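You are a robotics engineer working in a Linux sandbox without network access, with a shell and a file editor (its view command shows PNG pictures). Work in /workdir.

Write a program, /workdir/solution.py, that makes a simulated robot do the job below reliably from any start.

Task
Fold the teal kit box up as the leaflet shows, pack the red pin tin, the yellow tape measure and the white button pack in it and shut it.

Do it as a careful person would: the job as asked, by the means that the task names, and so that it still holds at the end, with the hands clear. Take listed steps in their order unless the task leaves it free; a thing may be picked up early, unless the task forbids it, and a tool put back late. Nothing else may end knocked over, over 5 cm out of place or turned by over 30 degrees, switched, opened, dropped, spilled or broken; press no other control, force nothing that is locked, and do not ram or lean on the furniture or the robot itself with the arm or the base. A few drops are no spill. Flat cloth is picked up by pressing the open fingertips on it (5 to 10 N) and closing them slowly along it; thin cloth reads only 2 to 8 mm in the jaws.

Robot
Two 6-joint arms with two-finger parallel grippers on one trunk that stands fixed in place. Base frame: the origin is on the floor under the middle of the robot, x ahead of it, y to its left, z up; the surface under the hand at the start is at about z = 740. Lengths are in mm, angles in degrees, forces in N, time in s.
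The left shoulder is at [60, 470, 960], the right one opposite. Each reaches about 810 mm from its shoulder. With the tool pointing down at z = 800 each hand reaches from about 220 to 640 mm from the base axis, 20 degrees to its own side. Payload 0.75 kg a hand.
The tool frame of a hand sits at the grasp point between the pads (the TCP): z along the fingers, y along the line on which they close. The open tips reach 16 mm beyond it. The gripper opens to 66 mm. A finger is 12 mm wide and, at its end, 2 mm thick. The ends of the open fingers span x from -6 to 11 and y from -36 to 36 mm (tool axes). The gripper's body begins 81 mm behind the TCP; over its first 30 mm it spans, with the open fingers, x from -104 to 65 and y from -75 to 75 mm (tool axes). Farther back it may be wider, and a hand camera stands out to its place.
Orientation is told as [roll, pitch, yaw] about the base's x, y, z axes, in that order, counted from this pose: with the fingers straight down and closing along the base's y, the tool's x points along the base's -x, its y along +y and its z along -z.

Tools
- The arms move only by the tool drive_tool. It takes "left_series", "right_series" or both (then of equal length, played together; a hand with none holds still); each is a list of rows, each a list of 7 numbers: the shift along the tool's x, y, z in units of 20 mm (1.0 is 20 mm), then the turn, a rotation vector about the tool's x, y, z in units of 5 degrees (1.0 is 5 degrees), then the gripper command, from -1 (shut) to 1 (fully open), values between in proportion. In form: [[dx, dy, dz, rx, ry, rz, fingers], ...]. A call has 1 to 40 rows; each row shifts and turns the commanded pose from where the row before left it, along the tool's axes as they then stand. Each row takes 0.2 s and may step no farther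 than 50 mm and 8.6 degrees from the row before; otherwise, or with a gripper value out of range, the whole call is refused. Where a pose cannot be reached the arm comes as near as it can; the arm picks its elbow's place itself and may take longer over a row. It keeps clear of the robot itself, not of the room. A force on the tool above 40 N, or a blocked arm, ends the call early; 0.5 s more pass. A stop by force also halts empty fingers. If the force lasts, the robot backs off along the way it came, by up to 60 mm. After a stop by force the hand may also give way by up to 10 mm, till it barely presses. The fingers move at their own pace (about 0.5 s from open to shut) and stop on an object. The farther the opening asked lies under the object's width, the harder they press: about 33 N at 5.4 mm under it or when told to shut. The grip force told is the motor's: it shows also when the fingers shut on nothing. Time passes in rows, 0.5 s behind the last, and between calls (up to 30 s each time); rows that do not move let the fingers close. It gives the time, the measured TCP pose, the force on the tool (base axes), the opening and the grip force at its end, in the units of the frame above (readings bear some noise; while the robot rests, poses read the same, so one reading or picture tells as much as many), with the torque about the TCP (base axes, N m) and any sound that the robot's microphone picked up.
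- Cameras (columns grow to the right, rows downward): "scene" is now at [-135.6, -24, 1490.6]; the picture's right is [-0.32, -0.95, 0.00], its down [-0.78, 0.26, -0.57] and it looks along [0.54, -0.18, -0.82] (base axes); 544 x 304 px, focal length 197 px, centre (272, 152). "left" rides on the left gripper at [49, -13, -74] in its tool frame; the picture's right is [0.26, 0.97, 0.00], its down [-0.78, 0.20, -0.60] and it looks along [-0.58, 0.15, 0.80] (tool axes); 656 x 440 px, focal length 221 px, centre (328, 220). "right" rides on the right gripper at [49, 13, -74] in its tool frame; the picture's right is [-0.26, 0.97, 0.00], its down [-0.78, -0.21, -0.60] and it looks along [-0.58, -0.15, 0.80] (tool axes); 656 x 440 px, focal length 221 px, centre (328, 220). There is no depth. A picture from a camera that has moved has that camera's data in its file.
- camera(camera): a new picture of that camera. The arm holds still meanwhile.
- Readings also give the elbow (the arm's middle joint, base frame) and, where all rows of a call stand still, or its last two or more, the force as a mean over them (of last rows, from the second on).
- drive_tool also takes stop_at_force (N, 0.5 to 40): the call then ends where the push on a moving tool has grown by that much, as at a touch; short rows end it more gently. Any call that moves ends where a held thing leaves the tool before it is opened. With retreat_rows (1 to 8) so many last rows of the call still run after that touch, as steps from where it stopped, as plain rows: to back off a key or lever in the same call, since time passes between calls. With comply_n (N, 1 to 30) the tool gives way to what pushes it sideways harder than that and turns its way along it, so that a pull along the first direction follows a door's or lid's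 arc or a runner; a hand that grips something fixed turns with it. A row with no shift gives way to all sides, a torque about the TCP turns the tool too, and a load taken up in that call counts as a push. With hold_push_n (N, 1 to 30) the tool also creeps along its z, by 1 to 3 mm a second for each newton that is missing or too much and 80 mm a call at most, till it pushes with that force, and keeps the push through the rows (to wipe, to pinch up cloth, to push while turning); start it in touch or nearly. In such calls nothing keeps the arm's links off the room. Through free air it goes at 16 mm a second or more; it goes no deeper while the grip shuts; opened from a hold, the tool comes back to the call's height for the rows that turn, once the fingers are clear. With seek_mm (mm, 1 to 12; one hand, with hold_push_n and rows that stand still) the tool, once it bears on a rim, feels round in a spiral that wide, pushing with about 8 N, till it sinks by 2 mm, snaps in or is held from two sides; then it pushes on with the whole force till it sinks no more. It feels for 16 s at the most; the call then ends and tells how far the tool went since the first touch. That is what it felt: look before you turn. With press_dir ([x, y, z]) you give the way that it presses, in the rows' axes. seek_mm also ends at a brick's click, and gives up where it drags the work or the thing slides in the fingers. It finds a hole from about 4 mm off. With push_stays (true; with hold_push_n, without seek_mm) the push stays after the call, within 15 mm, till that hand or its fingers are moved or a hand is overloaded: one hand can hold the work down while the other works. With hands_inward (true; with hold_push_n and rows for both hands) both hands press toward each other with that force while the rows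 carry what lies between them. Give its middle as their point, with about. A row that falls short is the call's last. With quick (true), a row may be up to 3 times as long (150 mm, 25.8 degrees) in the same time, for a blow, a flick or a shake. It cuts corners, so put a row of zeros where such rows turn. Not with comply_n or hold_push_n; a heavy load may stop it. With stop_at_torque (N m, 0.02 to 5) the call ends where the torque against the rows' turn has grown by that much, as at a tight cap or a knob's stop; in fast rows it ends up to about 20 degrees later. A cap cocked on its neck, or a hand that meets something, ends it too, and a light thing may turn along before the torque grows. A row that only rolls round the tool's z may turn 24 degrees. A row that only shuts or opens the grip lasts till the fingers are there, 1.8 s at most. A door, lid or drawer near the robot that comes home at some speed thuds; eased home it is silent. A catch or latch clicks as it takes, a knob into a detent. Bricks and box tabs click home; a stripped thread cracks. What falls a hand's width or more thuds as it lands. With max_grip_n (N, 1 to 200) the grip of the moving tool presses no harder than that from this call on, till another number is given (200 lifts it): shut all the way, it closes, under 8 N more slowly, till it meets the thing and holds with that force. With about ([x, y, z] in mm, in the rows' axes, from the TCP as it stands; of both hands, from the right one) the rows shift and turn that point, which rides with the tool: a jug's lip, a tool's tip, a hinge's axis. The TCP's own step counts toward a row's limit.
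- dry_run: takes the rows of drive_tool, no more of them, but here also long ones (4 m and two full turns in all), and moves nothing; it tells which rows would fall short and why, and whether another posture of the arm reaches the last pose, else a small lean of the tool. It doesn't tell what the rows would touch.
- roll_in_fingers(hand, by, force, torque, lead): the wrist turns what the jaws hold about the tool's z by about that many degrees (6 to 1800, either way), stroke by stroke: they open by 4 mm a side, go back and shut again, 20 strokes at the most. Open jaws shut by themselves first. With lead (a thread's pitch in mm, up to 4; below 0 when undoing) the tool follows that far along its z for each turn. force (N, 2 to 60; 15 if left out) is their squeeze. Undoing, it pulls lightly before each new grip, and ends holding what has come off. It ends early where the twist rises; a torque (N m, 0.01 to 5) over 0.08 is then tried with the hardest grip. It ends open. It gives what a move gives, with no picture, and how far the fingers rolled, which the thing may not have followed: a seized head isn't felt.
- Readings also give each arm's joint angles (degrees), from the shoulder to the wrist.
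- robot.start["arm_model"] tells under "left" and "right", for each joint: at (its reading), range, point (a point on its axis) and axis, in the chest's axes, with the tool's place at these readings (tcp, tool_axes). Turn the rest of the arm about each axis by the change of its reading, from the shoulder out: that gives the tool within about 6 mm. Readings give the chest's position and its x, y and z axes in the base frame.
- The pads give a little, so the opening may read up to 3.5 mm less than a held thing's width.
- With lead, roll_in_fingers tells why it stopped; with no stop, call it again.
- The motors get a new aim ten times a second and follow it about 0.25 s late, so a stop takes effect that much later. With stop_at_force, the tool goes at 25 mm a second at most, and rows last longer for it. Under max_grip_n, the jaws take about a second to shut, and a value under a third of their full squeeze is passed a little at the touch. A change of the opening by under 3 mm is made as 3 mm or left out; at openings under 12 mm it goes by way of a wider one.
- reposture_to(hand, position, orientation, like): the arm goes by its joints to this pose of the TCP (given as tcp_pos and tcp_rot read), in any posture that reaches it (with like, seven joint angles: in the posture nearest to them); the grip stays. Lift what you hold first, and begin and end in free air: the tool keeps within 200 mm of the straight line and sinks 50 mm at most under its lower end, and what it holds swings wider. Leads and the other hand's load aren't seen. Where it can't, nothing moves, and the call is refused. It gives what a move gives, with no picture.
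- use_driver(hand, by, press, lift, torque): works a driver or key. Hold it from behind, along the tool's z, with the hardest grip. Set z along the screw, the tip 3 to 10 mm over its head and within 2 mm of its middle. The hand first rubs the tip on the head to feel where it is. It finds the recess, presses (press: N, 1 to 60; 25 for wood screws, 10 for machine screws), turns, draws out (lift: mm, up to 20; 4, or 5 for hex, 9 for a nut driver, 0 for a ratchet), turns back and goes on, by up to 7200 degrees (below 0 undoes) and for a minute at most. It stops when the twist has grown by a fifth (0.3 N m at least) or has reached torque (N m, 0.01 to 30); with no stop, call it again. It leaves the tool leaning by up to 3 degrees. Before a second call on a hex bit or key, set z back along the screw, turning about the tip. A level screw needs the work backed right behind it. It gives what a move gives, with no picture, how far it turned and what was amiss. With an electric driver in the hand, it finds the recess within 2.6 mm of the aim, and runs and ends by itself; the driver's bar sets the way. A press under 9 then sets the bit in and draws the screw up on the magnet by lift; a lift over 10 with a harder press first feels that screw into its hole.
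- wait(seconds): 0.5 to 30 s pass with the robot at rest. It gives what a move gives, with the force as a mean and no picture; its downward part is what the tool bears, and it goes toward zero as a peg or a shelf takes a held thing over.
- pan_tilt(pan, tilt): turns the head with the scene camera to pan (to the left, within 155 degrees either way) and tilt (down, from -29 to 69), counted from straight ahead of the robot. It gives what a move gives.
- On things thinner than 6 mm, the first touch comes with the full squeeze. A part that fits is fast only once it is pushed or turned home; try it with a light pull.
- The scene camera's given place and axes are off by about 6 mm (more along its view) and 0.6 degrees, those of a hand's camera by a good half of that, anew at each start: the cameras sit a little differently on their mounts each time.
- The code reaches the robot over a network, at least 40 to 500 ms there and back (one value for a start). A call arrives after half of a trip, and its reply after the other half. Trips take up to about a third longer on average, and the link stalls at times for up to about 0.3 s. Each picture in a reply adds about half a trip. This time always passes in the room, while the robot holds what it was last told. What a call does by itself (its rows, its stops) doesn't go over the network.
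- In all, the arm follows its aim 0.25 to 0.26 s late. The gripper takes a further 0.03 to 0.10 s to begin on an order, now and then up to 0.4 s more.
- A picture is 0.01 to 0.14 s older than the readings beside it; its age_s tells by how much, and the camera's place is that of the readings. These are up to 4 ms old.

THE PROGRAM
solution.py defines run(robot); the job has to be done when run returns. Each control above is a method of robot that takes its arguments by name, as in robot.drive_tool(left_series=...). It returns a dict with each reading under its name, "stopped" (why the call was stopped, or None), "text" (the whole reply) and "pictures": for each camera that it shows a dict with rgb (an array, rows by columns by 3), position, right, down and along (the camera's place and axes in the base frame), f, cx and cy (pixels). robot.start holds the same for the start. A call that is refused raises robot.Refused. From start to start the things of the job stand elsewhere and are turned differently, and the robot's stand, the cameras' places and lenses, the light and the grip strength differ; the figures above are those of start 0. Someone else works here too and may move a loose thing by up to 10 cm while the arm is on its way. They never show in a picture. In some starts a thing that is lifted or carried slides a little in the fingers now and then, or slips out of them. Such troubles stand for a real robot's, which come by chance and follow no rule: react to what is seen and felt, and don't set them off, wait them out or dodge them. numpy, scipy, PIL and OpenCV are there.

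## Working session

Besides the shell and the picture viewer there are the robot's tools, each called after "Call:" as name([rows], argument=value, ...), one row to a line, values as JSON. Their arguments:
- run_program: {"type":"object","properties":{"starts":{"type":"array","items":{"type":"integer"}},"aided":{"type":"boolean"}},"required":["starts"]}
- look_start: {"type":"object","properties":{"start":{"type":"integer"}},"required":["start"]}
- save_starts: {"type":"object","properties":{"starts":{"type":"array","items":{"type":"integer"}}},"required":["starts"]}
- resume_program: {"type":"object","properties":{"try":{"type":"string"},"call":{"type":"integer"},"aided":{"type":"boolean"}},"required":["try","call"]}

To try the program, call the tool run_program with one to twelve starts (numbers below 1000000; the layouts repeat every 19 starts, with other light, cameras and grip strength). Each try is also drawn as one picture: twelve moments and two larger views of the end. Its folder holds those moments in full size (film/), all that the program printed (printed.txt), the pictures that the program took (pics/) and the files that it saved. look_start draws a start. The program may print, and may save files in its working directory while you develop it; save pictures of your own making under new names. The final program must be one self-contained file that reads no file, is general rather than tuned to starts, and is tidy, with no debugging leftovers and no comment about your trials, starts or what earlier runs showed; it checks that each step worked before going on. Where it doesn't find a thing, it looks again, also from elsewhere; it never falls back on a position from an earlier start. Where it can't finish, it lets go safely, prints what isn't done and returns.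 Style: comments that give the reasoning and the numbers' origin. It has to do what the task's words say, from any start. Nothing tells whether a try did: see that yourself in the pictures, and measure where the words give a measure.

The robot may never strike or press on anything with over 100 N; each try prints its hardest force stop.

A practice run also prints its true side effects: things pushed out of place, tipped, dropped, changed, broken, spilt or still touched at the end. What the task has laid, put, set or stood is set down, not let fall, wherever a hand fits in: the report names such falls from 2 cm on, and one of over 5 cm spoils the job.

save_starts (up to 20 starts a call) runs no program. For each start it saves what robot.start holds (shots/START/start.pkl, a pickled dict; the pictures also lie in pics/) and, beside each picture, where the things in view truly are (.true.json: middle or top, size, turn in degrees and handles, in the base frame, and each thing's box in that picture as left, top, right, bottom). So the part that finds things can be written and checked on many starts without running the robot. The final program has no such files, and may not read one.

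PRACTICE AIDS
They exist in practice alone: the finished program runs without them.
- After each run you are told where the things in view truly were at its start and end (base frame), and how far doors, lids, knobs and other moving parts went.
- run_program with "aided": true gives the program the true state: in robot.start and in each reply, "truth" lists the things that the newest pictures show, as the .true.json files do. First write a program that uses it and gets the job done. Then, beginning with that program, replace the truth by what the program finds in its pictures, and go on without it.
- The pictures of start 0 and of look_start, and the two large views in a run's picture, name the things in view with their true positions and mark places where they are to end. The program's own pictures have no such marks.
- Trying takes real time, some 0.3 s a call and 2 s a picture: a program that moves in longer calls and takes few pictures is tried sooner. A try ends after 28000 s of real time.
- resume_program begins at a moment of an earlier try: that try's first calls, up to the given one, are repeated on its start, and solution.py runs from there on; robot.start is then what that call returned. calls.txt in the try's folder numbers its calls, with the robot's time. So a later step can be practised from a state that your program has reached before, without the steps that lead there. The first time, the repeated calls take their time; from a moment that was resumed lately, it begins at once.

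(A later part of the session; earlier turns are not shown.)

```bash
cd /workdir/dev; cat src/a_core.py src/c_motion.py
```

```text
import re

import cv2
import numpy as np
from scipy.ndimage import map_coordinates
from scipy.optimize import least_squares
from scipy.spatial.transform import Rotation

X, Y, Z = np.eye(3)
HANDS = ('left', 'right')
TABLE = 740.0


class Failed(Exception):
    """A step did not work, even when tried again."""


def vec(*values):
    return np.array(values, float)


def unit(v):
    return np.asarray(v, float) / np.linalg.norm(v)


def rot(axis, degrees):
    """The matrix of a turn about a unit axis; for an array of angles, a stack of them."""
    x, y, z = axis
    angle = np.radians(degrees)[..., None, None]
    cross = np.array([[0, -z, y], [z, 0, -x], [-y, x, 0]])
    return np.eye(3) + np.sin(angle) * cross + (1 - np.cos(angle)) * (cross @ cross)


def sin(degrees):
    return np.sin(np.radians(degrees))


def cos(degrees):
    return np.cos(np.radians(degrees))


def angle_of(y, x):
    return np.degrees(np.arctan2(y, x))


def length(v):
    return np.linalg.norm(v, axis=-1)


def turn_by(rotvec):
    return Rotation.from_rotvec(np.radians(rotvec)).as_matrix()


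def turn_of(R):
    return np.degrees(Rotation.from_matrix(R).as_rotvec())


def wrap(degrees):
    return (degrees + 180.0) % 360.0 - 180.0


# ---------------------------------------------------------------------------------------------
# The arms. Link lengths and joint ranges are those of robot.start["arm_model"].
# ---------------------------------------------------------------------------------------------
UPPER_ARM = vec(59.55, 0, 300)
FOREARM = 300.0
WRIST_TO_TCP = 199.8
# The elbow is kept 9 degrees short of the stretched arm, which it makes at 11, and the wrist 8 degrees
# short of straight, where its two rolls would whirl round.
JOINT_RANGE = np.array([[-175, 175], [-104, 70], [20, 178], [-175, 175], [8, 126], [-175, 175]], float)
FLANGE = np.array([[0, 0, 1], [0, 1, 0], [-1, 0, 0]], float)
FINGERS_DOWN = np.diag([-1.0, 1.0, -1.0])
# The middle of the fingers' ends in the tool frame. All poses of the plan are poses of this point.
TIP = vec(4.3, 0, 16.3)
SIDE = {'left': 1, 'right': -1}


def shoulder(hand):
    return vec(60, 470 * SIDE[hand], 960)


def chain(hand, q):
    """The TCP's place and axes, and a point and the axis of each joint, at the joint angles q."""
    s, p = SIDE[hand], shoulder(hand)
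    R = rot(Z, -s * q[..., 0]) @ rot(Y, q[..., 1])
    joints = [(p, -s * Z), (p, R[..., 1])]
    p, R = p + R @ UPPER_ARM, R @ rot(Y, q[..., 2] - 90)
    joints.append((p, R[..., 1]))
    p, R = p + FOREARM * R[..., 0], R @ rot(X, -s * q[..., 3])
    joints += [(p, -s * R[..., 0]), (p, R[..., 1])]
    R = R @ rot(Y, q[..., 4]) @ rot(X, -s * q[..., 5])
    joints.append((p, -s * R[..., 0]))
    return p + WRIST_TO_TCP * R[..., 0], R @ FLANGE, joints


def joint_angles(hand, p, R):
    """The joint angles, elbow up and wrist bent forward, that put the TCP at a pose. For a pose that
    is too far the arm comes out stretched, which lies beyond the elbow's range."""
    s = SIDE[hand]
    w = p - WRIST_TO_TCP * R[..., 2] - shoulder(hand)
    a, b = length(UPPER_ARM), FOREARM
    d = np.clip(length(w), 20, a + b - 1e-6)
    heading, rise = angle_of(w[..., 1], w[..., 0]), angle_of(w[..., 2], length(w[..., :2]))
    upper = rise + np.degrees(np.arccos((a * a + d * d - b * b) / (2 * a * d)))
    fore = rise - np.degrees(np.arccos((b * b + d * d - a * a) / (2 * b * d)))
    lift = 90 - upper - angle_of(UPPER_ARM[0], UPPER_ARM[2])
    M = rot(Y, fore) @ rot(Z, -heading) @ R @ FLANGE.T
    roll, spin = angle_of(M[..., 1, 0], -M[..., 2, 0]), angle_of(M[..., 0, 1], M[..., 0, 2])
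    bend = angle_of(length(M[..., 0, 1:]), M[..., 0, 0])
    return np.stack([-s * heading, lift, 90 - fore - lift, -s * roll, bend, -s * spin], axis=-1)


def read_pose(reply, hand):
    R = Rotation.from_euler('xyz', reply[hand + '_tcp_rot'], degrees=True).as_matrix() @ FINGERS_DOWN
    return np.array(reply[hand + '_tcp_pos'], float), R


class Calibration:
    """What lies between an arm's readings and its true pose: the zeros of its six joints (degrees),
    a shift of its foot (mm), and the shift and turn of the camera on its mount."""
    SPREAD = np.r_[[2.5] * 6, [5.0] * 3, [3.0] * 3, [0.3] * 3]

    def __init__(self, hand, values=None):
        self.hand = hand
        self.values = np.zeros(15) if values is None else values

    def tip(self, q):
        p, R, _ = chain(self.hand, q + self.values[:6])
        return p + self.values[6:9] + R @ TIP, R

    def joints(self, p, R):
        return joint_angles(self.hand, p - R @ TIP - self.values[6:9], R) - self.values[:6]

    def mount(self):
        """The camera's place and its axes (right, down, along) in the tool frame, as the task gives them."""
        s = SIDE[self.hand]
        along = unit(vec(-0.575, 0.1525 * s, 0.8038))
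        right = unit(np.cross(along, Z) * -1)
        axes = np.column_stack([-right, np.cross(along, -right), along])
        return vec(49, -13 * s, -73.8) + self.values[9:12], turn_by(self.values[12:]) @ axes

    def camera(self, q):
        p, R = self.tip(q)
        place, axes = self.mount()
        return p + R @ (place - TIP), R @ axes


# ---------------------------------------------------------------------------------------------
# The box. Its frame has u across the blank, v from the front wall toward the lid, and its origin
# on the table under the middle of the floor. The outlines are measured on the flat blank (mm).
# ---------------------------------------------------------------------------------------------
CARD = 2.9
HALF_WIDTH, HALF_DEPTH, WALL = 89.0, 76.6, 51.0
EAR_CREASE, EAR_END = 73.3, 132.5
TOP_CREASE, INNER_CREASE, INNER_END = -127.7, -134.4, -182.7
LID_CREASE, TUCK_CREASE, TUCK_END = 127.6, 271.3, 315.4
WING_CREASE, WING_END = 84.5, 127.7


class Panel:
    """A stiff piece of the blank. It turns about a crease that runs through a point, and lies on
    the outward side of it; a positive angle lifts it off the table."""

    def __init__(self, name, parent, crease, outward, outline):
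        self.name, self.parent = name, parent
        self.crease, self.outward = vec(*crease, CARD / 2), vec(*outward, 0)
        self.axis = np.cross(self.outward, Z)
        outline = np.array(outline, float)
        area = np.sum(outline[:, 0] * np.roll(outline[:, 1], -1) - outline[:, 1] * np.roll(outline[:, 0], -1))
        self.outline = outline if area > 0 else outline[::-1]


def make_panels():
    def both(half):
        return half + [(-u, v) for u, v in half[::-1]]

    panels = [
        Panel('floor', None, (0, 0), (0, 0), both([(89.8, -HALF_DEPTH), (89.8, HALF_DEPTH)])),
        Panel('front', 'floor', (0, -HALF_DEPTH), (0, -1), both([(89.8, TOP_CREASE), (89.8, -HALF_DEPTH)])),
        Panel('top', 'front', (0, TOP_CREASE), (0, -1), both([(89.8, INNER_CREASE), (89.8, TOP_CREASE)])),
        Panel('inner', 'top', (0, INNER_CREASE), (0, -1), both([(83.2, INNER_END), (86.1, INNER_CREASE)])),
        Panel('back', 'floor', (0, HALF_DEPTH), (0, 1), both([(89.8, HALF_DEPTH), (89.8, LID_CREASE)])),
        Panel('lid', 'back', (0, LID_CREASE), (0, 1), both([(85, LID_CREASE), (85, TUCK_CREASE)])),
        Panel('tuck', 'lid', (0, TUCK_CREASE), (0, 1), both([(80.3, TUCK_CREASE), (68.2, TUCK_END)]))]
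    for name, s in (('far', 1), ('near', -1)):
        panels.append(Panel(name, 'floor', (s * HALF_WIDTH, 0), (s, 0), [
            (s * u, v) for u, v in [(HALF_WIDTH, -74), (140, -74), (140, 74), (HALF_WIDTH, 74)]]))
        for end, t in (('front', -1), ('back', 1)):
            panels.append(Panel(f'{name} {end} ear', name, (0, t * EAR_CREASE), (0, t), [
                (s * u, t * v) for u, v in [(91.7, EAR_CREASE), (138.1, EAR_CREASE), (138.1, 112.7),
                                            (128.1, EAR_END), (91.7, EAR_END)]]))
        panels.append(Panel(f'{name} wing', 'lid', (s * WING_CREASE, 0), (s, 0), [
            (s * u, v) for u, v in [(WING_CREASE, 135.2), (96.8, 138.9), (108.8, 150), (118.1, 164.4),
                                    (WING_END, 181.5), (WING_END, 248.8), (WING_CREASE, 265.9)]]))
    return {panel.name: panel for panel in panels}


PANELS = make_panels()


class Box:
    """Where the box lies (x, y, yaw) and how far each crease is folded (degrees), by name."""

    def __init__(self, state):
        self.state = {**{name: 0.0 for name in PANELS if name != 'floor'}, **state}
        self.R = rot(Z, self.state['yaw'])
        self.origin = vec(self.state['x'], self.state['y'], TABLE)
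        self._frames = {'floor': (self.origin, self.R)}

    def __getitem__(self, name):
        return self.state[name]

    def but(self, changes=(), **more):
        return Box({**self.state, **dict(changes), **more})

    @property
    def placing(self):
        return vec(self['x'], self['y'], self['yaw'])

    def placed(self, placing):
        return self.but(zip(('x', 'y', 'yaw'), placing))

    def frame(self, name):
        """The shift and turn that take a point of the flat blank to its place on this panel."""
        if name not in self._frames:
            panel = PANELS[name]
            p, R = self.frame(panel.parent)
            turned = R @ rot(panel.axis, self.state[name])
            self._frames[name] = (p + (R - turned) @ panel.crease, turned)
        return self._frames[name]

    def at(self, u, v, height=0.0, panel='floor'):
        p, R = self.frame(panel)
        return p + R @ vec(u, v, height)

    def inward(self, panel):
        """The direction in which a push on a panel's outer face folds it."""
        return self.frame(panel)[1][:, 2]

    def local(self, point):
        return (point - self.origin) @ self.R


# ---------------------------------------------------------------------------------------------
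# Moving. Plans are made for the true fingertips; the calibration turns them into joint angles,
# and the command leads those by each joint's sag and friction.
# ---------------------------------------------------------------------------------------------
FULL_OPENING = 66.0
# Motor torque for each degree that a joint is held off its command (N m).
JOINT_STIFFNESS = vec(1.2, 3.9, 3.3, 0.3, 1.8, 0.3)


class Pose:
    """Where the fingertips are to be: their middle, the tool's axes, their opening (mm), and the
    force (N) and moment (N mm) with which they are to bear on what they touch there."""

    def __init__(self, p, R, opening, push=(0, 0, 0), twist=(0, 0, 0)):
        self.p, self.R, self.opening = np.array(p, float), R, opening
        self.push, self.twist = np.array(push, float), np.array(twist, float)

    def but(self, **changes):
        return Pose(**{**vars(self), **changes})

    def shifted(self, by):
        return self.but(p=self.p + by)

    def free(self, above=0.0):
        return self.but(p=self.p + above * Z, push=0 * Z, twist=0 * Z)

    def placed(self, placing):
        """From the frame of a box to that of the room; for an array of placings, a stack of poses."""
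        R = rot(Z, placing[..., 2])
        return Pose(R @ self.p + placing * [1, 1, 0], R @ self.R, self.opening, R @ self.push, R @ self.twist)

    def finger(self, direction):
        """The tip of the finger that lies toward a direction."""
        return self.p + self.R[:, 1] * np.sign(self.R[:, 1] @ direction) * self.opening / 2

    def steps_to(self, other, step):
        """How many rows lead to another pose, at step mm a row (a degree counts as 4 mm)."""
        turn = length(turn_of(other.R @ self.R.T))
        return int(np.ceil(max(length(other.p - self.p), 4 * turn, abs(other.opening - self.opening) / 2,
                               length(other.push - self.push), 1e-6) / step))

    def toward(self, other, share):
        between = {key: value + (vars(other)[key] - value) * share for key, value in vars(self).items()}
        return Pose(**{**between, 'R': turn_by(turn_of(other.R @ self.R.T) * share) @ self.R})


def aim(heading, elevation, spin=0.0):
    """Tool axes for fingers that point toward a heading and so many degrees below the level. With no
    spin they close level and the hand camera is underneath; with 90 they close in an upright plane."""
    return rot(Z, heading) @ rot(Y, elevation - 90) @ rot(Z, spin) @ FINGERS_DOWN


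def inside_range(q):
    """By how many degrees the joint that is nearest to an end of its range stays short of it."""
    return np.minimum(q - JOINT_RANGE[:, 0], JOINT_RANGE[:, 1] - q).min(-1)


class Arm:
    def __init__(self, hand, reply):
        self.hand, self.cal = hand, Calibration(hand)
        # For each joint: its steady lag and its lag by friction (degrees), and how sure these are.
        self.lag = np.column_stack([np.zeros(6), [0.3, 0.65, 0.55, 0.1, 0.15, 0.4]])
        self.doubt = np.tile(np.diag([0.5, 0.2]) ** 2, (6, 1, 1))
        self.read(reply)
        self.restart(reply)

    def read(self, reply):
        self.q = joint_angles(self.hand, *read_pose(reply, self.hand))
        self.opening = reply[self.hand + '_opening']
        self.force = np.array(reply[self.hand + '_contact_force'])

    def restart(self, reply):
        """At the start and after a stop, the robot takes the measured pose as its command."""
        self.command = read_pose(reply, self.hand)
        self.goal, self.sense, self.ahead = self.pose, np.zeros(6), np.zeros(3)
        self.doubt[:, 0, 0] += 0.3 ** 2

    @property
    def pose(self):
        return Pose(*self.cal.tip(self.q), self.opening)

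    def joints(self, pose):
        return self.cal.joints(pose.p, pose.R)

    def reaches(self, pose):
        return inside_range(self.joints(pose)) > 1

    def swing(self, start, end):
        """Poses from one to another, on the way that turns each joint evenly."""
        first, last = self.joints(start), self.joints(end)
        count = max(start.steps_to(end, 30), int(np.abs(last - first).max() / 7) + 1)
        return [Pose(*self.cal.tip(first + (last - first) * t), start.opening + (end.opening - start.opening) * t)
                for t in np.linspace(0, 1, count + 1)]

    def give(self, q, pose):
        """How far the joints yield to the load on the fingertips."""
        p, R, joints = chain(self.hand, q)
        moments = [np.sum(axis * (np.cross(p + R @ TIP - point, pose.push) + pose.twist), -1) for point, axis in joints]
        return np.stack(moments, -1) / 1000 / JOINT_STIFFNESS

    def rows(self, path, quick=False):
        """The rows of drive_tool for a list of poses. Keeps track of the command that they leave."""
        rows, last = [], self.q
        for pose in path:
            q = self.joints(pose)
            if inside_range(q) < -8.5:
                raise Failed(f'the {self.hand} arm does not reach {np.round(pose.p)}')
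            self.sense = np.clip(self.sense + (q - last) / 0.08, -1, 1)
            p, R, _ = chain(self.hand, q + self.lag[:, 0] + self.lag[:, 1] * self.sense + self.give(q, pose))
            shift, turn = (p - self.command[0]) @ self.command[1], turn_of(self.command[1].T @ R)
            # A row may be 50 mm and 8.6 degrees long, a quick one thrice that; the next row makes up for the rest.
            share = min(1, (3 if quick else 1) / max(length(shift) / 49, length(turn) / 8.4, 0.1))
            self.command = (self.command[0] + self.command[1] @ shift * share, self.command[1] @ turn_by(turn * share))
            grip = np.clip(2 * pose.opening / FULL_OPENING - 1, -1, 1)
            rows.append([float(v) for v in (*(shift * share / 20), *(turn * share / 5), grip)])
            self.doubt[:, 0, 0] += 0.04 ** 2 * length(shift) / 10
            self.goal, last = pose, q
        return rows

    def learn(self, before):
        """After a move through free air, a Kalman filter takes the miss of each joint into its lags."""
        behind = joint_angles(self.hand, *self.command) - self.q
        # With the wrist nearly straight, its two rolls cannot be told apart.
        for j in range(6) if self.q[4] > 20 else (0, 1, 2):
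            seen = vec(1, self.sense[j])
            surprise = behind[j] - seen @ self.lag[j]
            slid = (self.q[j] - before[j]) * self.sense[j] > 0.05
            if abs(self.sense[j]) == 1 and (slid or surprise * self.sense[j] > 0):
                gain = self.doubt[j] @ seen / (seen @ self.doubt[j] @ seen + 0.1 ** 2)
                self.lag[j] += gain * surprise
                self.lag[j, 1] = np.clip(self.lag[j, 1], 0, 1.3)
                self.doubt[j] += np.diag([0.04, 0.015]) ** 2 - np.outer(gain, seen @ self.doubt[j])


class Body:
    """The robot: both arms and the cameras."""

    def __init__(self, robot):
        self.robot, self.reply = robot, robot.start
        self.arms = {hand: Arm(hand, robot.start) for hand in HANDS}
        self.scene_error = np.zeros(6)
        self.heard, self.looked = '', False

    def play(self, paths, free=False, **options):
        """Runs a list of poses, one for each row, on one or both hands. Tells whether it ran to its end."""
        count, first = max(map(len, paths.values())), 0
        paths = {hand: path + path[-1:] * (count - len(path)) for hand, path in paths.items()}
        while first < count:
            before = {hand: self.arms[hand].q for hand in paths}
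            series = {hand + '_series': self.arms[hand].rows(path[first:first + 40], 'quick' in options)
                      for hand, path in paths.items()}
            self.reply = self.robot.drive_tool(**series, **options)
            text = self.reply['text']
            self.heard, self.looked = self.heard + text, False
            for arm in self.arms.values():
                arm.read(self.reply)
            if self.reply['stopped'] or 'approached as far as' in text:
                for hand in paths:
                    self.arms[hand].restart(self.reply)
                # A flap that slides off a finger counts as a lost load; that is no reason to stop.
                lost = re.search(r'stopped in row (\d+).*left the tool', text)
                if not lost or free:
                    return False
                first += max(int(lost.group(1)) - 2, 1)
                continue
            for hand in paths if free else ():
                self.arms[hand].learn(before[hand])
            first += 40
        return True

    def path(self, hand, poses, step):
        path, last = [], self.arms[hand].goal
        for pose in poses:
            count = last.steps_to(pose, step)
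            path += [last.toward(pose, (i + 1) / count) for i in range(count)]
            last = pose
        return path

    def move(self, hand, *poses, step=4.0, **options):
        """Takes a hand through poses at step mm a row, where it may touch things."""
        return self.play({hand: self.path(hand, poses, step)}, **options)

    def follow(self, hand, poses, every=1, limit=(14, 10), step=6.0, **options):
        """Takes a hand through poses under load. The arm is soft, so after every few poses its command is
        set further ahead by a share of what it lacks, up to a limit (mm; sideways, and up or down)."""
        arm = self.arms[hand]
        for first in range(0, len(poses), every):
            some = poses[first:first + every]
            if not self.move(hand, *[pose.shifted(arm.ahead) for pose in some], step=step, **options):
                return False
            ahead = arm.ahead + 0.65 * (some[-1].p - arm.pose.p)
            arm.ahead = vec(*ahead[:2] * min(1, limit[0] / max(length(ahead[:2]), 1e-6)), np.clip(ahead[2], -limit[1], limit[1]))
        return True

    def fly(self, hand, *poses, step=20.0, within=None):
        """Takes a hand through poses in free air, and then closes in on the last to within so many mm."""
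        arm, path = self.arms[hand], self.path(hand, poses, step)
        arm.ahead = np.zeros(3)
        done = self.play({hand: path + path[-1:]}, free=True)
        for _ in range(4):
            if not done or within is None or length(arm.pose.p - poses[-1].p) < within:
                break
            done = self.play({hand: [poses[-1]] * 2}, free=True)
        return done

    def look(self, name):
        picture, self.looked = self.robot.camera(camera=name)['pictures'][name], True
        if name not in HANDS:
            return View(name, picture)
        return View(name, picture, self.arms[name].q, self.arms[name].opening)

    def camera(self, view):
        return self.arms[view.name].cal.camera(view.q) if view.name in HANDS else moved(view.given, self.scene_error)
```

```bash
cd /workdir/dev; cat src/d_room.py src/e_place.py
```

```text
# ---------------------------------------------------------------------------------------------
# Keeping clear. The hand is a few blocks in the tool frame, as (x, |y|, distance behind the tips).
# ---------------------------------------------------------------------------------------------
HAND_BLOCKS = np.array([[[-30, -1, 97], [31, 75, 141]],      # the rail of the fingers
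                        [[28, -1, 81], [61, 34, 108]],       # the hand camera
                        [[-108, -1, 111], [-28, 23, 158]],   # the housing opposite to it
                        [[-36, -1, 141], [32, 34, 240]]],    # the wrist
                       float)
BLOCK_POINTS = np.array([(x, y, -back) for low, high in HAND_BLOCKS for x in (low[0], high[0])
                         for y in (-high[1], high[1]) for back in (low[2], high[2])])
# The robot stops a hand that, by its own readings, comes nearer to its deck than this x, below this height.
DECK_EDGE, DECK_TOP = 177.0, 885.0
# A margin (mm) that is good enough; more counts for nothing.
AMPLE = 12.0


def block_gap(points, low, high):
    """The least distance of some points from a block; below 0 if one is inside."""
    beyond = np.maximum(low - points, points - high)
    return (length(np.maximum(beyond, 0)) + np.minimum(beyond.max(-1), 0)).min(-1, initial=np.inf)


def hand_gap(pose, points):
    """How far the nearest of some points is from a hand. A finger is a wedge 51 mm long."""
    local = (points - pose.p) @ pose.R * [1, 1, -1]
    local[:, 1] = np.abs(local[:, 1])
    k = np.clip(local[:, 2:], 0, 51)
    finger = (vec(-4.7, pose.opening / 2, 0) + k * [-0.37, 0.1, 0],
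              vec(4.7, pose.opening / 2 + 2.3, 97) + k * [0.41, 0.42, 0])
    return min(block_gap(local, low, high) for low, high in (finger, *HAND_BLOCKS))


def hand_points(pose):
    """The corners of a hand's blocks, and then points on the backs of its fingers."""
    fingers = [(x, s * (pose.opening / 2 + 2.3 + 0.42 * k), -k) for s in (1, -1)
               for x, k in ((-24, 51), (26, 51), (0, 24), (0, 0))]
    return pose.p[..., None, :] + np.vstack([BLOCK_POINTS, fingers]) @ np.swapaxes(pose.R, -1, -2)


def hands_gap(a, b):
    """The margin between two hands; the robot itself keeps them some 15 mm apart."""
    def outline(pose):
        corners = hand_points(pose)
        blocks = corners[:len(BLOCK_POINTS)].reshape(-1, 8, 1, 3)
        return np.vstack([corners, ((blocks + blocks.transpose(0, 2, 1, 3)) / 2).reshape(-1, 3)])
    return min(hand_gap(a, outline(b)), hand_gap(b, outline(a))) - 18


def box_points(box, without=()):
    """Points along the edges of the box's panels."""
    frames = [(box.frame(name), EDGES[name][0]) for name in PANELS if name not in without]
    return np.vstack([p + points @ R.T for (p, R), points in frames])


def raised(box, without=()):
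    points = box_points(box, without)
    return points[points[:, 2] > TABLE + 8]


def clearance(poses, points):
    """The least gap that some poses of a hand leave to some points and, but for the fingers, to the table."""
    return min(min(hand_gap(pose, points), hand_points(pose)[:len(BLOCK_POINTS), 2].min() - TABLE + 5) for pose in poses)


def touching(point, R, push, toward=-Z):
    """The pose in which the shut fingertips bear on a point, with the corner that lies toward a direction."""
    return Pose(point - R[:, 0] * np.clip(8 * toward @ R[:, 0], -1, 1) * 4.7, R, 0, push)


def facing(hand, point):
    """The heading from a hand's shoulder to a point."""
    return angle_of(*(point - shoulder(hand))[1::-1])


def other(hand):
    return HANDS[hand == 'left']


class Leaflet:
    """It stands on a foot line 420 mm long, is 265 mm high and leans back by 30 degrees."""

    def __init__(self, foot, yaw):
        self.foot, self.R = vec(foot[0], foot[1], TABLE), rot(Z, yaw)

    def gap(self, points, beside=0.0):
        local = (points - self.foot) @ self.R
        local[..., 0] = local[..., 0] * cos(30) - local[..., 2] * sin(30)
        return block_gap(local, vec(0, -210 - beside, -50), vec(400, 210 + beside, 265 + beside)) - 4


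class Board:
    """The notions board, 100 by 270 mm, taken as high as the things on it."""

    def __init__(self, centre, yaw):
        self.centre, self.R = vec(centre[0], centre[1], TABLE), rot(Z, yaw)

    def gap(self, points):
        return block_gap((points - self.centre) @ self.R, vec(-50, -135, -50), vec(50, 135, 31))


class Room:
    """The robot among the things on the table: what leaves room, and how a hand gets somewhere."""
    PARK = {'left': Pose((330, 520, 1000), aim(-30, 80), FULL_OPENING),
            'right': Pose((330, -330, 980), aim(50, 75), FULL_OPENING)}

    def __init__(self, body):
        self.body, self.arms = body, body.arms
        self.box = self.leaflet = self.board = None

    def margin(self, hand, pose, fingers_clear=True):
        """The least margin (mm) that a pose, or each of a stack, leaves to the joints' limits and the furnishings."""
        arm = self.arms[hand]
        q = arm.joints(pose)
        # A joint's degree counts as 3 mm; 4 degrees stay in hand for sag and pressing.
        reach = 3 * (inside_range(q) - 4)
        p, R, joints = chain(hand, q + arm.lag[:, 0] + arm.give(q, pose))
        corners = hand_points(pose)
        both = np.concatenate([corners + 10 * X, hand_points(pose.but(p=p + R @ TIP, R=R))], -2)
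        deck = np.maximum(both[..., 0] - DECK_EDGE, both[..., 2] - DECK_TOP).min(-1)
        elbow, wrist = joints[2][0][..., None, :], joints[3][0][..., None, :]
        forearm = wrist + (elbow - wrist) * np.linspace(0, 0.6, 4)[:, None]
        # Only the hand's corners are tested, so the leaflet is taken a little wider and higher than it is.
        return np.min([reach, deck, self.leaflet.gap(corners, 20), self.leaflet.gap(forearm) - 45,
                       self.board.gap(corners[..., :None if fingers_clear else len(BLOCK_POINTS), :])], axis=0)

    def lying_margin(self, box, placings):
        """The margin that the box itself leaves to the leaflet and the board, at each of some placings."""
        flat = box.placed(0 * Z)
        points = np.vstack([flat.at(*corner, 0, name) for name, panel in PANELS.items()
                            for corner in np.vstack([panel.outline, (panel.outline + np.roll(panel.outline, 1, 0)) / 2])])
        points = points[length(points[:, :2] / [88, 120]) > 1]
        points = points @ np.swapaxes(rot(Z, placings[..., 2]), -1, -2) + (placings * [1, 1, 0])[..., None, :]
        return np.minimum(self.leaflet.gap(points, 5), self.board.gap(points) - 4)

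    def route(self, hand, pose):
        """Poses that lead up, over and down to a pose, by the lowest way that is clear."""
        arm, points, neighbour = self.arms[hand], raised(self.box), self.arms[other(hand)].goal
        start, best = arm.goal.free(), None

        def margin(at):
            gap = hands_gap(at, neighbour) if length(at.p - neighbour.p) < 520 else np.inf
            return min(self.margin(hand, at), hand_gap(at, points), gap, hand_points(at)[:, 2].min() - TABLE)

        enough = min(15, margin(start), margin(pose)) - 2
        for height in (0, 820, 870, 930, 1010, 1080):
            ends = [end.shifted(max(height - end.p[2], 0) * Z) for end in (start, pose)]
            if height and not all(map(arm.reaches, ends)):
                continue
            over = arm.swing(*ends)
            worst = min(map(margin, over + [start.toward(ends[0], 0.5), pose.toward(ends[1], 0.5)]))
            if best is None or worst > best[0]:
                best = (worst, over + [pose])
            if worst >= enough:
                break
        return best[1] if best[0] > min(enough, 0) - 6 else None

    def go(self, hand, pose, within=None):
        """Takes a hand to a pose through free air; the other hand is parked if it bars the way."""
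        for _ in range(3):
            route = self.route(hand, pose)
            if route is None and pose is not self.PARK[hand]:
                self.park(other(hand))
                route = self.route(hand, pose)
            if route is None:
                raise Failed(f'there is no clear way for the {hand} hand')
            if self.body.fly(hand, *route, step=32, within=within):
                return
            self.body.move(hand, self.arms[hand].pose.free(25), step=8)
        raise Failed(f'the {hand} hand was stopped on its way')

    def park(self, hand):
        if length(self.arms[hand].goal.p - self.PARK[hand].p) > 5:
            self.go(hand, self.PARK[hand])

    def press(self, hand, pose):
        """Comes down on a pose from above and takes up its push."""
        self.go(hand, pose.free(10), within=2)
        self.body.move(hand, pose.free(), pose, step=4)

    def let_go(self, hand, rise=25.0):
        """Takes the push off where the hand stands, so that the springy arm does not drag the box."""
        arm = self.arms[hand]
        here = arm.pose.but(opening=arm.goal.opening)
        self.body.move(hand, here.but(push=arm.goal.push / 2), here, here.free(rise), step=6)


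# ---------------------------------------------------------------------------------------------
# Placing the box. The strip between the deck and the leaflet is hardly wider than the blank, so
# before a step the box is slid, if need be, to a place that leaves room for it and for the next.
# ---------------------------------------------------------------------------------------------
# Fingers hold on card about twice as well as card holds on the table (0.8 against 0.4).
TABLE_FRICTION, SLIDING_PRESS = 0.4, 9.0
PLACINGS = np.stack(np.meshgrid(np.arange(264, 470, 6.0), np.arange(-40, 381, 20.0), np.arange(-35, 26, 5.0)), -1).reshape(-1, 3)


class Way:
    """One way of doing a step: its settings, each hand's key poses in the frame of the box (the first is
    where it hovers and looks), and the gap that these leave to the box and between the hands.
    A step is given as a function that yields its ways for a box, the best liked first."""

    def __init__(self, settings, poses, gap):
        self.settings, self.poses, self.gap = settings, poses, gap
        if len(poses) == 2:
            self.gap = min(gap, *(hands_gap(a, b) for a in poses['left'][1:] for b in poses['right'][1:]))


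def handles(hand):
    """The step of pressing on the box to slide it: the left hand on the flat lid, the right on the flat front or the floor."""
    def step(box):
        if hand == 'left':
            places = (200, 150, 245) if box['back'] < 4 else ()
        else:
            places = ((-105, -162) if box['front'] + box['top'] + box['inner'] < 5 else ()) + (-20, 25)
        points = raised(box)
        for elevation in (80, 64, 48):
            for v in places:
                for u in (0, 45, -45):
                    for heading in (-75, -30) if hand == 'left' else (70,):
                        pose = touching(box.at(u, v, CARD), aim(heading, elevation), -SLIDING_PRESS * Z)
                        yield Way(pose, {hand: [pose]}, clearance([pose], points))
    return step


class Placer(Room):
    def rate(self, step, placings):
        """For each placing of the box, the best margin among a step's ways, and the way that has it."""
        best, chosen = np.full(len(placings), -25.0), np.full(len(placings), None)
        for way in step(self.box.placed(0 * Z)):
            margin = np.full(len(placings), min(way.gap, AMPLE))
            for hand, poses in way.poses.items():
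                for pose in poses[::-1]:
                    rivals = margin > best + 1
                    if rivals.any():
                        margin[rivals] = np.minimum(margin[rivals], self.margin(hand, pose.placed(placings[rivals])))
            better = margin > best + 1
            best[better], chosen[better] = margin[better], way
            if np.all(best >= AMPLE - 1):
                break
        return best, chosen

    def choose(self, step):
        margins, ways = self.rate(step, self.box.placing[None])
        return margins[0], ways[0]

    def best_handle(self, hand, placings):
        """The way for a hand to press on the box that has the best margin at the worst of some placings."""
        best = (-np.inf, None)
        for way in handles(hand)(self.box.placed(0 * Z)):
            margin = min(way.gap, self.margin(hand, way.settings.placed(placings)).min())
            if margin > best[0] + 1:
                best = (margin, way.settings)
            if margin > 8:
                break
        return best

    def slide_path(self, end):
        """Placings that lead from the box's to another, past the leaflet and the board: margin and list."""
        start = self.box.placing
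        near = min(start[0], end[0])
        best, allowed = (-np.inf, None), min(*self.lying_margin(self.box, np.array([start, end])), 5) - 2
        for via in (start, vec(near, end[1], start[2]), vec(near, start[1], end[2]), vec(near, *np.maximum(start, end)[1:])):
            path = [start]
            for corner in (via, end):
                count = int(np.ceil(length((corner - path[-1]) * [1, 1, 4]) / 6))
                path += list(np.linspace(path[-1], corner, count + 1)[1:])
            margin = self.lying_margin(self.box, np.array(path)).min() - allowed
            if margin > best[0]:
                best = (margin, np.array(path))
            if margin >= 0:
                break
        return best

    def best_placing(self, step, later):
        """Where the box should go for a step, with an eye to some later steps."""
        # The table ends 375 mm before the leaflet.
        placings = PLACINGS[PLACINGS[:, 0] >= min(self.box['x'], self.leaflet.foot[0] - 260)]
        lying = self.lying_margin(self.box, placings)
        placings, lying = placings[lying > 0], lying[lying > 0]
        margin = np.minimum(self.rate(step, placings)[0], lying)
        placings, margin = placings[margin > -12], margin[margin > -12]
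        for hand in HANDS:
            margin = np.minimum(margin, self.rate(handles(hand), placings)[0] + 6)
        good = margin > margin.max(initial=-12) - 6
        placings, worth = placings[good], margin[good]
        # A mm of margin is worth 25 mm of sliding, and a slide that is saved about 150 mm.
        worth -= length((placings - self.box.placing) * [1, 1, 3]) / 25
        share = np.ones(len(placings))
        for following in later:
            share = np.minimum(share, np.clip((self.rate(following, placings)[0] + 2) / 10, 0, 1))
            worth += 6 * share
        best = (-np.inf, None)
        for i in np.argsort(-worth)[:60]:
            if worth[i] <= best[0]:
                break
            ends = np.array([self.box.placing, placings[i]])
            lack = min(0, self.slide_path(placings[i])[0], *(self.best_handle(hand, ends)[0] for hand in HANDS))
            if worth[i] + 3 * lack > best[0] and lack > -8:
                best = (worth[i] + 3 * lack, placings[i])
        return best[1]

    def slide(self, placing):
        """Both hands press on the box and take it to a placing."""
        body, arms, placings = self.body, self.arms, self.slide_path(placing)[1]
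        paths = {hand: list(map(self.best_handle(hand, placings)[1].placed, placings)) for hand in HANDS}
        for hand, path in paths.items():
            self.go(hand, path[0].free(70))
        self.observe(*HANDS)
        if length(self.box.placing - placings[0]) > 6:
            return
        for hand, path in paths.items():
            body.fly(hand, path[0].free(10), within=2)
        body.play({hand: body.path(hand, [path[0].free(), path[0]], 3) for hand, path in paths.items()})
        body.play({hand: [b.but(push=b.push + (b.p - a.p) / max(length(b.p - a.p), 2) * TABLE_FRICTION * SLIDING_PRESS)
                          for a, b in zip(path, path[1:])] for hand, path in paths.items()})
        # The arms are soft, so they are led on by what they still lack.
        for _ in range(3):
            lack = {hand: (paths[hand][-1].p - arms[hand].pose.p) * [1, 1, 0] for hand in HANDS}
            if max(map(length, lack.values())) < 2.5:
                break
            body.play({hand: body.path(hand, [arms[hand].goal.shifted(lack[hand])], 3) for hand in HANDS})
        ends = {hand: paths[hand][-1].but(p=arms[hand].pose.p) for hand in HANDS}
        body.play({hand: body.path(hand, [end, end.free(), end.free(15)], 5) + body.path(hand, [end.free(70)], 20)[-3:]
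                   for hand, end in ends.items()})
        self.box = self.box.placed(placing)
        self.observe(*HANDS)

    def get_ready(self, step, later=()):
        """Makes room for a step, takes the hands to where they hover for it, and looks at the box from
        there, since it may have been moved meanwhile. Gives the settings of the best way to do the step."""
        slides = 0
        for _ in range(10):
            margin, way = self.choose(step)
            if margin < -2 * slides and slides < 5:
                placing, slides = self.best_placing(step, later), slides + 1
                if placing is not None and length(placing - self.box.placing) > 4:
                    self.slide(placing)
                continue
            if margin < -10:
                break
            hovers = {hand: poses[0].placed(self.box.placing) for hand, poses in way.poses.items()}
            away = [hand for hand, pose in hovers.items() if self.arms[hand].goal.steps_to(pose, 45) > 1]
            if not away and self.body.looked:
                return way.settings
            for hand in HANDS:
                if hand not in hovers or hand in away and len(hovers) == 2 and hands_gap(self.arms[hand].goal, hovers[other(hand)]) < 10:
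                    self.park(hand)
            for hand in away:
                self.go(hand, hovers[hand])
            self.observe(*hovers)
        raise Failed('there is no room on the table for the next step')
```

```bash
cd /workdir/dev; cat src/f_stroke.py src/g_tray.py
```

```text
# ---------------------------------------------------------------------------------------------
# Folding a flap with one hand. One fingertip pins the card just inside the crease, the other takes
# the flap's edge, and the hand leans over about the first; so the blank is not pushed about.
# ---------------------------------------------------------------------------------------------
# A crease that was bent to an angle springs back to SET_SHARE of what lay beyond SET_FROM degrees.
SET_SHARE, SET_FROM = 0.6, 14.0
# A crease's spring (N mm for each degree and each mm of its length).
CREASE_STIFFNESS = 0.047
# At a greater lean the rail of the fingers would come down on the card.
MOST_LEAN = 50.0
# Where along its crease a flap may be taken, and the heading of a hand that closes across it.
GRIPS = {'far': ((0, 55, -55), -90), 'near': ((0, 55, -55), -90), 'far wing': ((-205, -240), -90),
         'near wing': ((205, 240), -90), 'tuck': ((0, 40, -40), 0)}


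def set_after(bend):
    return SET_SHARE * (bend - SET_FROM)


def crease_moment(name, now, bend):
    """What it takes (N mm) to bend a crease that rests at one angle to another."""
    panel = PANELS[name]
    return CREASE_STIFFNESS * np.ptp(panel.outline @ panel.axis[:2]) * max(bend - max(now, set_after(bend)), 0)


class Stroke:
    """One stroke on a flap, at a place along its crease."""

    def __init__(self, box, name, along):
        panel = PANELS[name]
        self.name, self.set = name, max(box[name], 0.0)
        self.span = np.max((panel.outline - panel.crease[:2]) @ panel.outward[:2])
        self.outward, self.axis = box.R @ panel.outward, box.R @ panel.axis
        self.crease = box.at(*(panel.crease + along * panel.axis)[:2], CARD)
        self.upright = aim(box['yaw'] + GRIPS[name][1], 90)
        # The outer tip has to come down beyond the flap's edge, which is less sure when it is raised.
        beyond = self.span * cos(self.set) + 4 + 4 * sin(self.set)
        # A flap that lies flat is held by friction alone; then the inner tip is safest in the crease.
        self.flat = self.set < 17
        self.inset = 4 if self.flat else min(FULL_OPENING - beyond, 42)
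        self.opening = min(self.inset + beyond + 1, FULL_OPENING)
        self.lean = np.interp(self.inset, [26, 42], [MOST_LEAN, 42])
        self.caught = self.span * sin(self.set)
        self.start = self.pose(-np.degrees(CARD / self.opening), self.opening, 0)
        self.hover = self.start.but(opening=FULL_OPENING).free(80)

    def pose(self, lean, opening, press, bend=0.0):
        turn = rot(self.axis, lean)
        half = turn @ self.outward * opening / 2
        # As the flap leans over, the outer tip's push passes ever nearer to the inner tip.
        moment = crease_moment(self.name, self.set, bend) * np.clip(1 + self.inset * cos(bend) / 40, 0, 1)
        return Pose(self.crease - self.inset * self.outward + half, turn @ self.upright, opening, -press * Z,
                    np.cross(half, press * Z) + self.axis * moment)

    def opening_for(self, lean, bend):
        """The opening at which the outer finger holds the flap at an angle, by its face or else by its tip."""
        crease = vec(self.inset * cos(lean) - CARD / 2 * sin(lean), -self.inset * sin(lean) - CARD / 2 * cos(lean))
        along = vec(cos(bend - lean), sin(bend - lean))
        root = crease + CARD / 2 * vec(along[1], -along[0])
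        edge = root + self.span * along
        tip = root + along * min(self.span, -root[1] / max(along[1], 0.01))
        return max(edge[0] - 0.1 * edge[1], tip[0])

    def holding(self, lean, bend, press):
        return self.pose(lean, self.opening_for(lean, bend), press, bend)

    def carried(self, lean):
        """The flap's angle at a lean, while its edge sticks to the finger where it was caught."""
        sine = (self.caught + self.inset * sin(lean)) / self.span
        return max(self.set, lean + min(np.degrees(np.arcsin(min(sine, 1))), 60))


def strokes_on(name):
    """The step of folding a flap: the strokes that it takes from here on, at any place along the crease."""
    def step(box):
        points = raised(box, [part for part, panel in PANELS.items() if name in (part, panel.parent)])
        for hand in HANDS if name in ('far', 'near') else ('left',):
            for along in GRIPS[name][0]:
                now, last = Stroke(box, name, along), Stroke(box.but({name: max(box[name], 70)}), name, along)
                poses = [now.hover, now.pose(-3 * now.flat, now.opening, 20),
                         now.holding(now.lean, now.carried(now.lean), 16), last.holding(last.lean, 140, 14)]
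                yield Way((hand, along), {hand: poses}, clearance(poses[:3], points))
    return step


class Folder(Placer):
    def stroke(self, name, hand, along, bend, squeeze, press):
        body, stroke = self.body, Stroke(self.box, name, along)
        lean, reached, leans = stroke.lean, stroke.carried(stroke.lean), np.linspace(0, stroke.lean, 11)
        body.fly(hand, stroke.start.free(stroke.caught + 12), within=1.2)
        if stroke.caught > 10:
            body.fly(hand, stroke.start.free(10), step=10, within=1.5)
        easing = []
        if stroke.flat:
            # The jaws shut on the rim so hard that friction lifts it as the hand leans. All the load is on the inner
            # tip, and the hand pulls inward, since the outer tip would rather stick to the table than reach the rim.
            body.move(hand, stroke.start, stroke.pose(-3, stroke.opening, 22), step=3)
            path = [(stroke.holding(-3, stroke.set, 22), 3)] * 6 + [(stroke.holding(a, stroke.carried(a), 22 - a / 8), 3 - a / 17) for a in leans]
            body.play({hand: [pose.but(opening=30, push=pose.push - drag * stroke.outward) for pose, drag in path]}, max_grip_n=17)
        else:
            body.move(hand, stroke.start, stroke.pose(0, stroke.opening, 16), step=3)
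            path = [stroke.holding(a, stroke.carried(a), 16 - a / 25) for a in leans]
            body.move(hand, *[pose.but(opening=pose.opening + 1) for pose in path], step=12, max_grip_n=18)
            # Only a flap that stands steeply against the finger slides on it; a flatter one would jam.
            if stroke.set > 33:
                folding = [stroke.holding(lean, a, np.interp(a, [125, 160], [14, press])) for a in np.arange(bend, min(reached, bend - 1), -6)[::-1]]
                body.play({hand: body.path(hand, folding, 10) + folding[-1:] * 3}, max_grip_n=squeeze)
                easing = [stroke.pose(lean, stroke.opening_for(lean, reached), 5)]
        wide = np.minimum(stroke.opening_for(lean, reached) + vec(6, 14), FULL_OPENING)
        body.move(hand, *easing, stroke.pose(lean - 22, wide[0], 6), stroke.pose(lean - 32, wide[1], 0),
                  stroke.pose(8, stroke.opening, 0).free(8), step=10)
        body.fly(hand, stroke.hover)
        self.box = self.box.but({name: max(stroke.set, min(set_after(bend if easing else reached), 85))})
        self.observe(hand)

    def fold(self, name, wanted, enough, bend, squeeze, press, later):
        """Strokes a flap till it rests at the wanted angle; a lesser one is enough once it gains no more."""
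        gain = np.inf
        for _ in range(16):
            before = self.box[name]
            if before >= wanted or before >= enough and gain < 2.5:
                return
            self.stroke(name, *self.get_ready(strokes_on(name), later), bend, squeeze, press)
            gain = self.box[name] - before
        if self.box[name] < enough:
            raise Failed(f'the {name} flap does not stay folded')


# ---------------------------------------------------------------------------------------------
# The ears and the front wall: one hand holds the floor down while the other folds.
# ---------------------------------------------------------------------------------------------
EARS = ('far back ear', 'near back ear', 'far front ear', 'near front ear')
# An ear that was bent so far rests at about 77 degrees, and the wall pushes it the rest of the way.
EAR_BEND = {'front': 155.0, 'back': 143.0}
# The slope of the hand that goes under the front flap; at a lesser one its rail would meet the things on the board.
WEDGE, FLATTEST = 55.0, 33.0


def holding(box, hand, v, elevation, push, spin=0):
    """A hand that comes along the blank from its own side and presses on the middle line of the floor."""
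    return touching(box.at(0, v, CARD), aim(box['yaw'] - 90 * SIDE[hand], elevation, spin), box.R @ push)


def ear_bend(name):
    return EAR_BEND[name.split()[1]]


def ear_hands(name):
    """The hand that pushes an ear, and the one that holds the floor."""
    return HANDS if 'back' in name else HANDS[::-1]


def ear_poses(box, name, angles, elevation):
    """The open hand straddles an ear's end, and the tip of its outer finger takes the ear round. It pushes
    low down and far out: a push at the rim would fold the side, on which the ear hangs, instead."""
    panel, lever, poses = PANELS[name], 47.0, []
    s, t = np.sign(panel.outline[0])
    for angle in angles:
        bent = box.but({name: angle, panel.parent: np.interp(angle, [30, 90], [box[panel.parent], 87])})
        R = aim(box['yaw'] - 90 * t + s * t * np.interp(angle, [60, 135], [0, 35]), elevation)
        finger, upper = R[:, 1] * np.sign(R[:, 1] @ box.R[:, 0] * s), R[:, 0] * np.sign(R[2, 0])
        tip = bent.at(s * np.interp(angle, [0, 60, 140], [107, 113, 102]), t * (EAR_CREASE + lever), 0, name) - 4.7 * upper
        opening = np.interp(angle, [15, 90], [40, 16])
        push = bent.inward(name) * crease_moment(name, box[name], angle) / lever - Z * np.interp(angle, [60, 100], [0, 2])
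        poses.append(Pose(tip - finger * opening / 2, R, opening, push))
    return poses


def ear_step(name):
    def step(box):
        pusher, holder = ear_hands(name)
        # Planned for upright sides, also while they still lie flat.
        box = box.but({side: max(box[side], 80) for side in ('far', 'near')})
        points = raised(box, [name, PANELS[name].parent])
        for elevation in (55, 63):
            poses = ear_poses(box, name, (min(box[name], 60) - 15, 60, 100, ear_bend(name)), elevation)
            for steep in (50, 62):
                hold = holding(box, holder, 45 * SIDE[holder], steep, -17 * Z)
                yield Way((elevation, hold), {pusher: [poses[0].free(65), *poses], holder: [hold.free(70), hold]},
                          min(clearance(poses, points), clearance([hold], raised(box))) + 6)
    return step


def front_angle(box):
    return box['front'] + box['top'] + box['inner']


def on_flap(box, elevation, finger, tip, opening, push):
    """The right hand comes along the blank and closes in its direction. The tip of its upper finger (1) or
    of its lower one (-1) is at a point."""
    R = aim(box['yaw'] + 90, elevation, -90)
    half = R[:, 1] * np.sign(R[:, 1] @ box.R[:, 1]) * finger * opening / 2
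    return Pose(tip - half, R, opening, push, np.cross(half, push))


def bent_front(box, front, top, inner):
    return box.but(front=front, top=top, inner=inner)


def prying_poses(box, force):
    """The lower finger scrapes along the table to the rim of the flat flap and bears on it endwise, and friction
    lifts the rim as the hand rises. Before any crease gives, the rim is so steep that it slips onto the finger."""
    rows = ((0, force + 2, -3), (0, force + 1, 0), (2, force, 0), (5, force, 0), (9, 0.9 * force, 0), (13, 0.7 * force, 0), (17, 0.5 * force, 0.3))
    return [on_flap(box, WEDGE, -1, bent_front(box, a, 0.7 * a, 0.65 * a).at(0, INNER_END, 1, 'inner'), 42, box.R @ vec(0, *push))
            for a, *push in rows]


def raising_pose(box, front, top, inner, radius, force):
    """The lower fingertip pushing square on the inner wall, so many mm from its crease."""
    bent = bent_front(box, front, top, inner)
    return on_flap(box, WEDGE, -1, bent.at(0, INNER_CREASE - radius, 0, 'inner'), 42, force * bent.inward('inner'))


def raising_poses(box):
    """The finger slides under the flap and stands it up against the ends of the sides."""
    return [raising_pose(box, *row) for row in ((28, 5, 4, 40, 1.5), (40, 4, 3, 32, 1.2), (52, 4, 3, 26, 1.3), (70, 5, 4, 24, 1.6), (88, 6, 5, 24, 2))]


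def creasing_poses(box):
    """Halfway up the inner wall, the push loads the first crease of the top by a quarter more than the second, so that one gives."""
    return [raising_pose(box, *row) for row in ((91, 11, 8, 24, 4.5), (92, 17, 12, 24, 6.8), (92, 32, 5, 24, 4.5), (91, 50, 5, 24, 3.5),
                                                (90, 70, 6, 25, 3.8), (89, 88, 7, 26, 4.3), (89, 98, 8, 27, 5))]


def rolling_pose(box, front, top, inner, radius, push):
    """The upper fingertip on the inner wall, so many mm from its crease, and the lower one on the front wall."""
    bent, V = bent_front(box, front, top, inner), box.R[:, 1]
    tip, wall = bent.at(0, INNER_CREASE - radius, 0, 'inner'), bent.inward('front')
    across = tip - bent.at(0, -HALF_DEPTH - 36, 0, 'front')
    elevation = np.clip(angle_of(across @ V, across[2]), FLATTEST, 90)
    opening = across @ wall / ((sin(elevation) * V + cos(elevation) * Z) @ wall)
    return on_flap(box, elevation, 1, tip, np.clip(opening, 9, FULL_OPENING), box.R @ vec(0, *push))


def rolling_poses(box):
    """The jaws roll the top and the inner wall over the ears. The front wall has to stand first: an inner wall that
    came down on the ears before would drag them inward and then jam on them."""
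    bend, lead = box['top'] + box['inner'], VARIANT['lead']
    rolling = [rolling_pose(box, front, top, inner, radius, (lead + along, -down)) for front, top, inner, radius, along, down in (
        (87, 66, 3, 29, 0, 1.5), (88, 80, 6, 30, 0, 2.5), (89, 92, 9, 30, 0, 4.5), (90, 95, 17, 30, 0, 8), (90, 93, 32, 29, 0, 4),
        (90, 91, 50, 28, 0.5, 3), (90, 90, 70, 27, 0.5, 3), (90, 90, 86, 27, 0.5, 3)) if top + inner > bend + 5]
    if bend < 58:
        # A steep flap is pushed by the upper fingertip, and that stands the wall up too.
        standing = [rolling_pose(box, box['front'] + share * (87 - box['front']), box['top'] + share * (66 - box['top']), box['inner'], 28, (4 * share ** 0.5 / 2, -share))
                    .but(opening=rolling[0].opening) for share in (0, 0.35, 0.7)]
        standing[0] = standing[0].shifted(-8 * box.inward('inner'))
    else:
        # One that is bent further passes between the open jaws, while the lower fingertip stands the wall up.
        standing = [on_flap(box, FLATTEST + 5, -1, box.but(front=front).at(0, -HALF_DEPTH - 38, -gap, 'front'), FULL_OPENING, force * box.but(front=front).inward('front'))
                    for front, gap, force in ((box['front'], 5, 0), (68, 0, 1.8), (87, 0, 3.3))]
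    return [standing[0].shifted(-35 * standing[0].R[:, 2]), *standing, *rolling]


def front_stage(box):
    if box['top'] + box['inner'] > 32 and box['front'] > 25:
        return 'roll'
    return 'raise'


def front_view(box):
    """Where the right hand waits and looks while it works on the front."""
    return Pose(box.at(0, -175, 115), aim(box['yaw'] + 90, 58, -90), FULL_OPENING)


def front_step(box):
    box = box.but({side: max(box[side], 85) for side in ('far', 'near')}).but({ear: max(box[ear], 75) for ear in EARS})
    # The holder leans toward the front, against the push that the other hand gives.
    hold = holding(box, 'left', 40, 48, vec(0, -2, -21))
    rolling, creasing = rolling_poses(bent_front(box, 46, 48, 0)), creasing_poses(box)
    early = [prying_poses(box, 8)[0], creasing[1], creasing[-1]] * (front_stage(box) != 'roll')
    keys = [front_view(box), *early, rolling[0], rolling[-8], rolling[-5], rolling[-1]]
    yield Way(hold, {'left': [hold.free(70), hold], 'right': keys}, clearance([hold], raised(box)) + 6)


class Tray(Folder):
    def push_ear(self, name, elevation, hold):
        body, box, (pusher, holder) = self.body, self.box, ear_hands(name)
        poses = ear_poses(box, name, np.linspace(box[name] - 15, ear_bend(name), 25), elevation)
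        self.press(holder, hold.placed(box.placing))
        body.fly(pusher, poses[0], step=12, within=2)
        body.follow(pusher, poses[1:], every=4, limit=(12, 10))
        # The way back stays low, so that the finger does not lift the ear and tip the side.
        low = self.arms[pusher].goal.p[2]
        back = [pose.free(low - pose.p[2]) for pose in ear_poses(box, name, np.linspace(ear_bend(name), 50, 6), elevation)]
        body.move(pusher, *back, back[-1].free(30), step=10)
        body.fly(pusher, back[-1].free(85))
        self.let_go(holder)
        self.box = box.but({name: set_after(ear_bend(name))})
        self.observe(pusher, holder)

    def fold_ear(self, name, later):
        for _ in range(4):
            if self.box[name] > 60:
                return
            self.push_ear(name, *self.get_ready(ear_step(name), later))
        if self.box[name] < 50:
            raise Failed(f'the {name} does not stay folded')

    def raise_front(self, force):
        body, box = self.body, self.box
        prying, raising = prying_poses(box, force), raising_poses(box)
        rim = box.at(0, INNER_END, 0, 'inner')
        start = prying[0].free().shifted(box.R[:, 1] * (box.local(rim)[1] - INNER_END - 6))
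        body.fly('right', start.free(45).shifted(-8 * box.R[:, 1]), start.free(9), step=16, within=1.5)
        if rim[2] < TABLE + 5:
            body.move('right', start, start.but(push=-3 * Z), prying[0].but(push=2 * box.R[:, 1] - 3 * Z), prying[0], step=2.5)
            for first in range(1, len(prying), VARIANT['chunk']):
                body.move('right', *prying[first:first + VARIANT['chunk']], step=4)
        else:
            under = on_flap(box, WEDGE, -1, rim + box.R @ vec(0, cos(WEDGE), -sin(WEDGE)) * min(10, rim[2] - TABLE - 2) + 3 * box.R[:, 1], 42, 0 * Z)
            body.move('right', under.shifted(-9 * box.R[:, 1]), under, step=5)
            raising = raising[-1 - sum(front > box['front'] + 8 for front in (28, 40, 52, 70)):]
        body.follow('right', raising, every=VARIANT['chunk'], limit=(6, 6), step=7)
        body.follow('right', creasing_poses(box), limit=(6, 6), step=5)
        back = [raising_pose(box, front, top, 0, 26, force) for front, top, force in ((88, 80, 2), (80, 60, 1), (60, 50, 0.5), (38, 44, 0))]
        body.move('right', *back, back[-1].shifted(-45 * back[-1].R[:, 2]), step=10)
        self.box = bent_front(box, 46, 48, box['inner'])

    def roll_front(self):
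        body, arm, poses = self.body, self.arms['right'], rolling_poses(self.box)
        body.fly('right', poses[0].shifted(-20 * poses[0].R[:, 2]), poses[0], poses[1], step=14, within=1.5)
        body.heard = ''
        if body.follow('right', poses[2:], limit=(6, 6), step=6, max_grip_n=20):
            pinch = poses[-1].but(opening=0)
            for down, squeeze in VARIANT['pinch']:
                if 'click' not in body.heard:
                    body.play({'right': body.path('right', [pinch.but(push=pinch.push * [1, 1, 0] - down * Z).shifted(arm.ahead)], 4)}, max_grip_n=squeeze)
                    body.play({'right': [arm.goal] * 3})
        loose = arm.pose.but(opening=24)
        body.move('right', loose, loose.but(opening=50), step=6)
        body.move('right', loose.but(opening=60).free(55), step=10)
        self.box = bent_front(self.box, 90, 90, 90) if 'click' in body.heard else bent_front(self.box, 46, 46, 46)

    def lock_front(self):
        hold = self.get_ready(front_step)
        self.press('left', hold.placed(self.box.placing))
        tries = []
        while front_angle(self.box) < 250:
            stage = front_stage(self.box)
            if tries.count(stage) > VARIANT['tries']:
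                raise Failed('the front wall does not lock')
            if stage == 'raise':
                self.raise_front(VARIANT['pry'] + tries.count(stage))
            else:
                self.roll_front()
            tries.append(stage)
            self.body.fly('right', front_view(self.box))
            self.observe(*HANDS)
        self.let_go('left')
```

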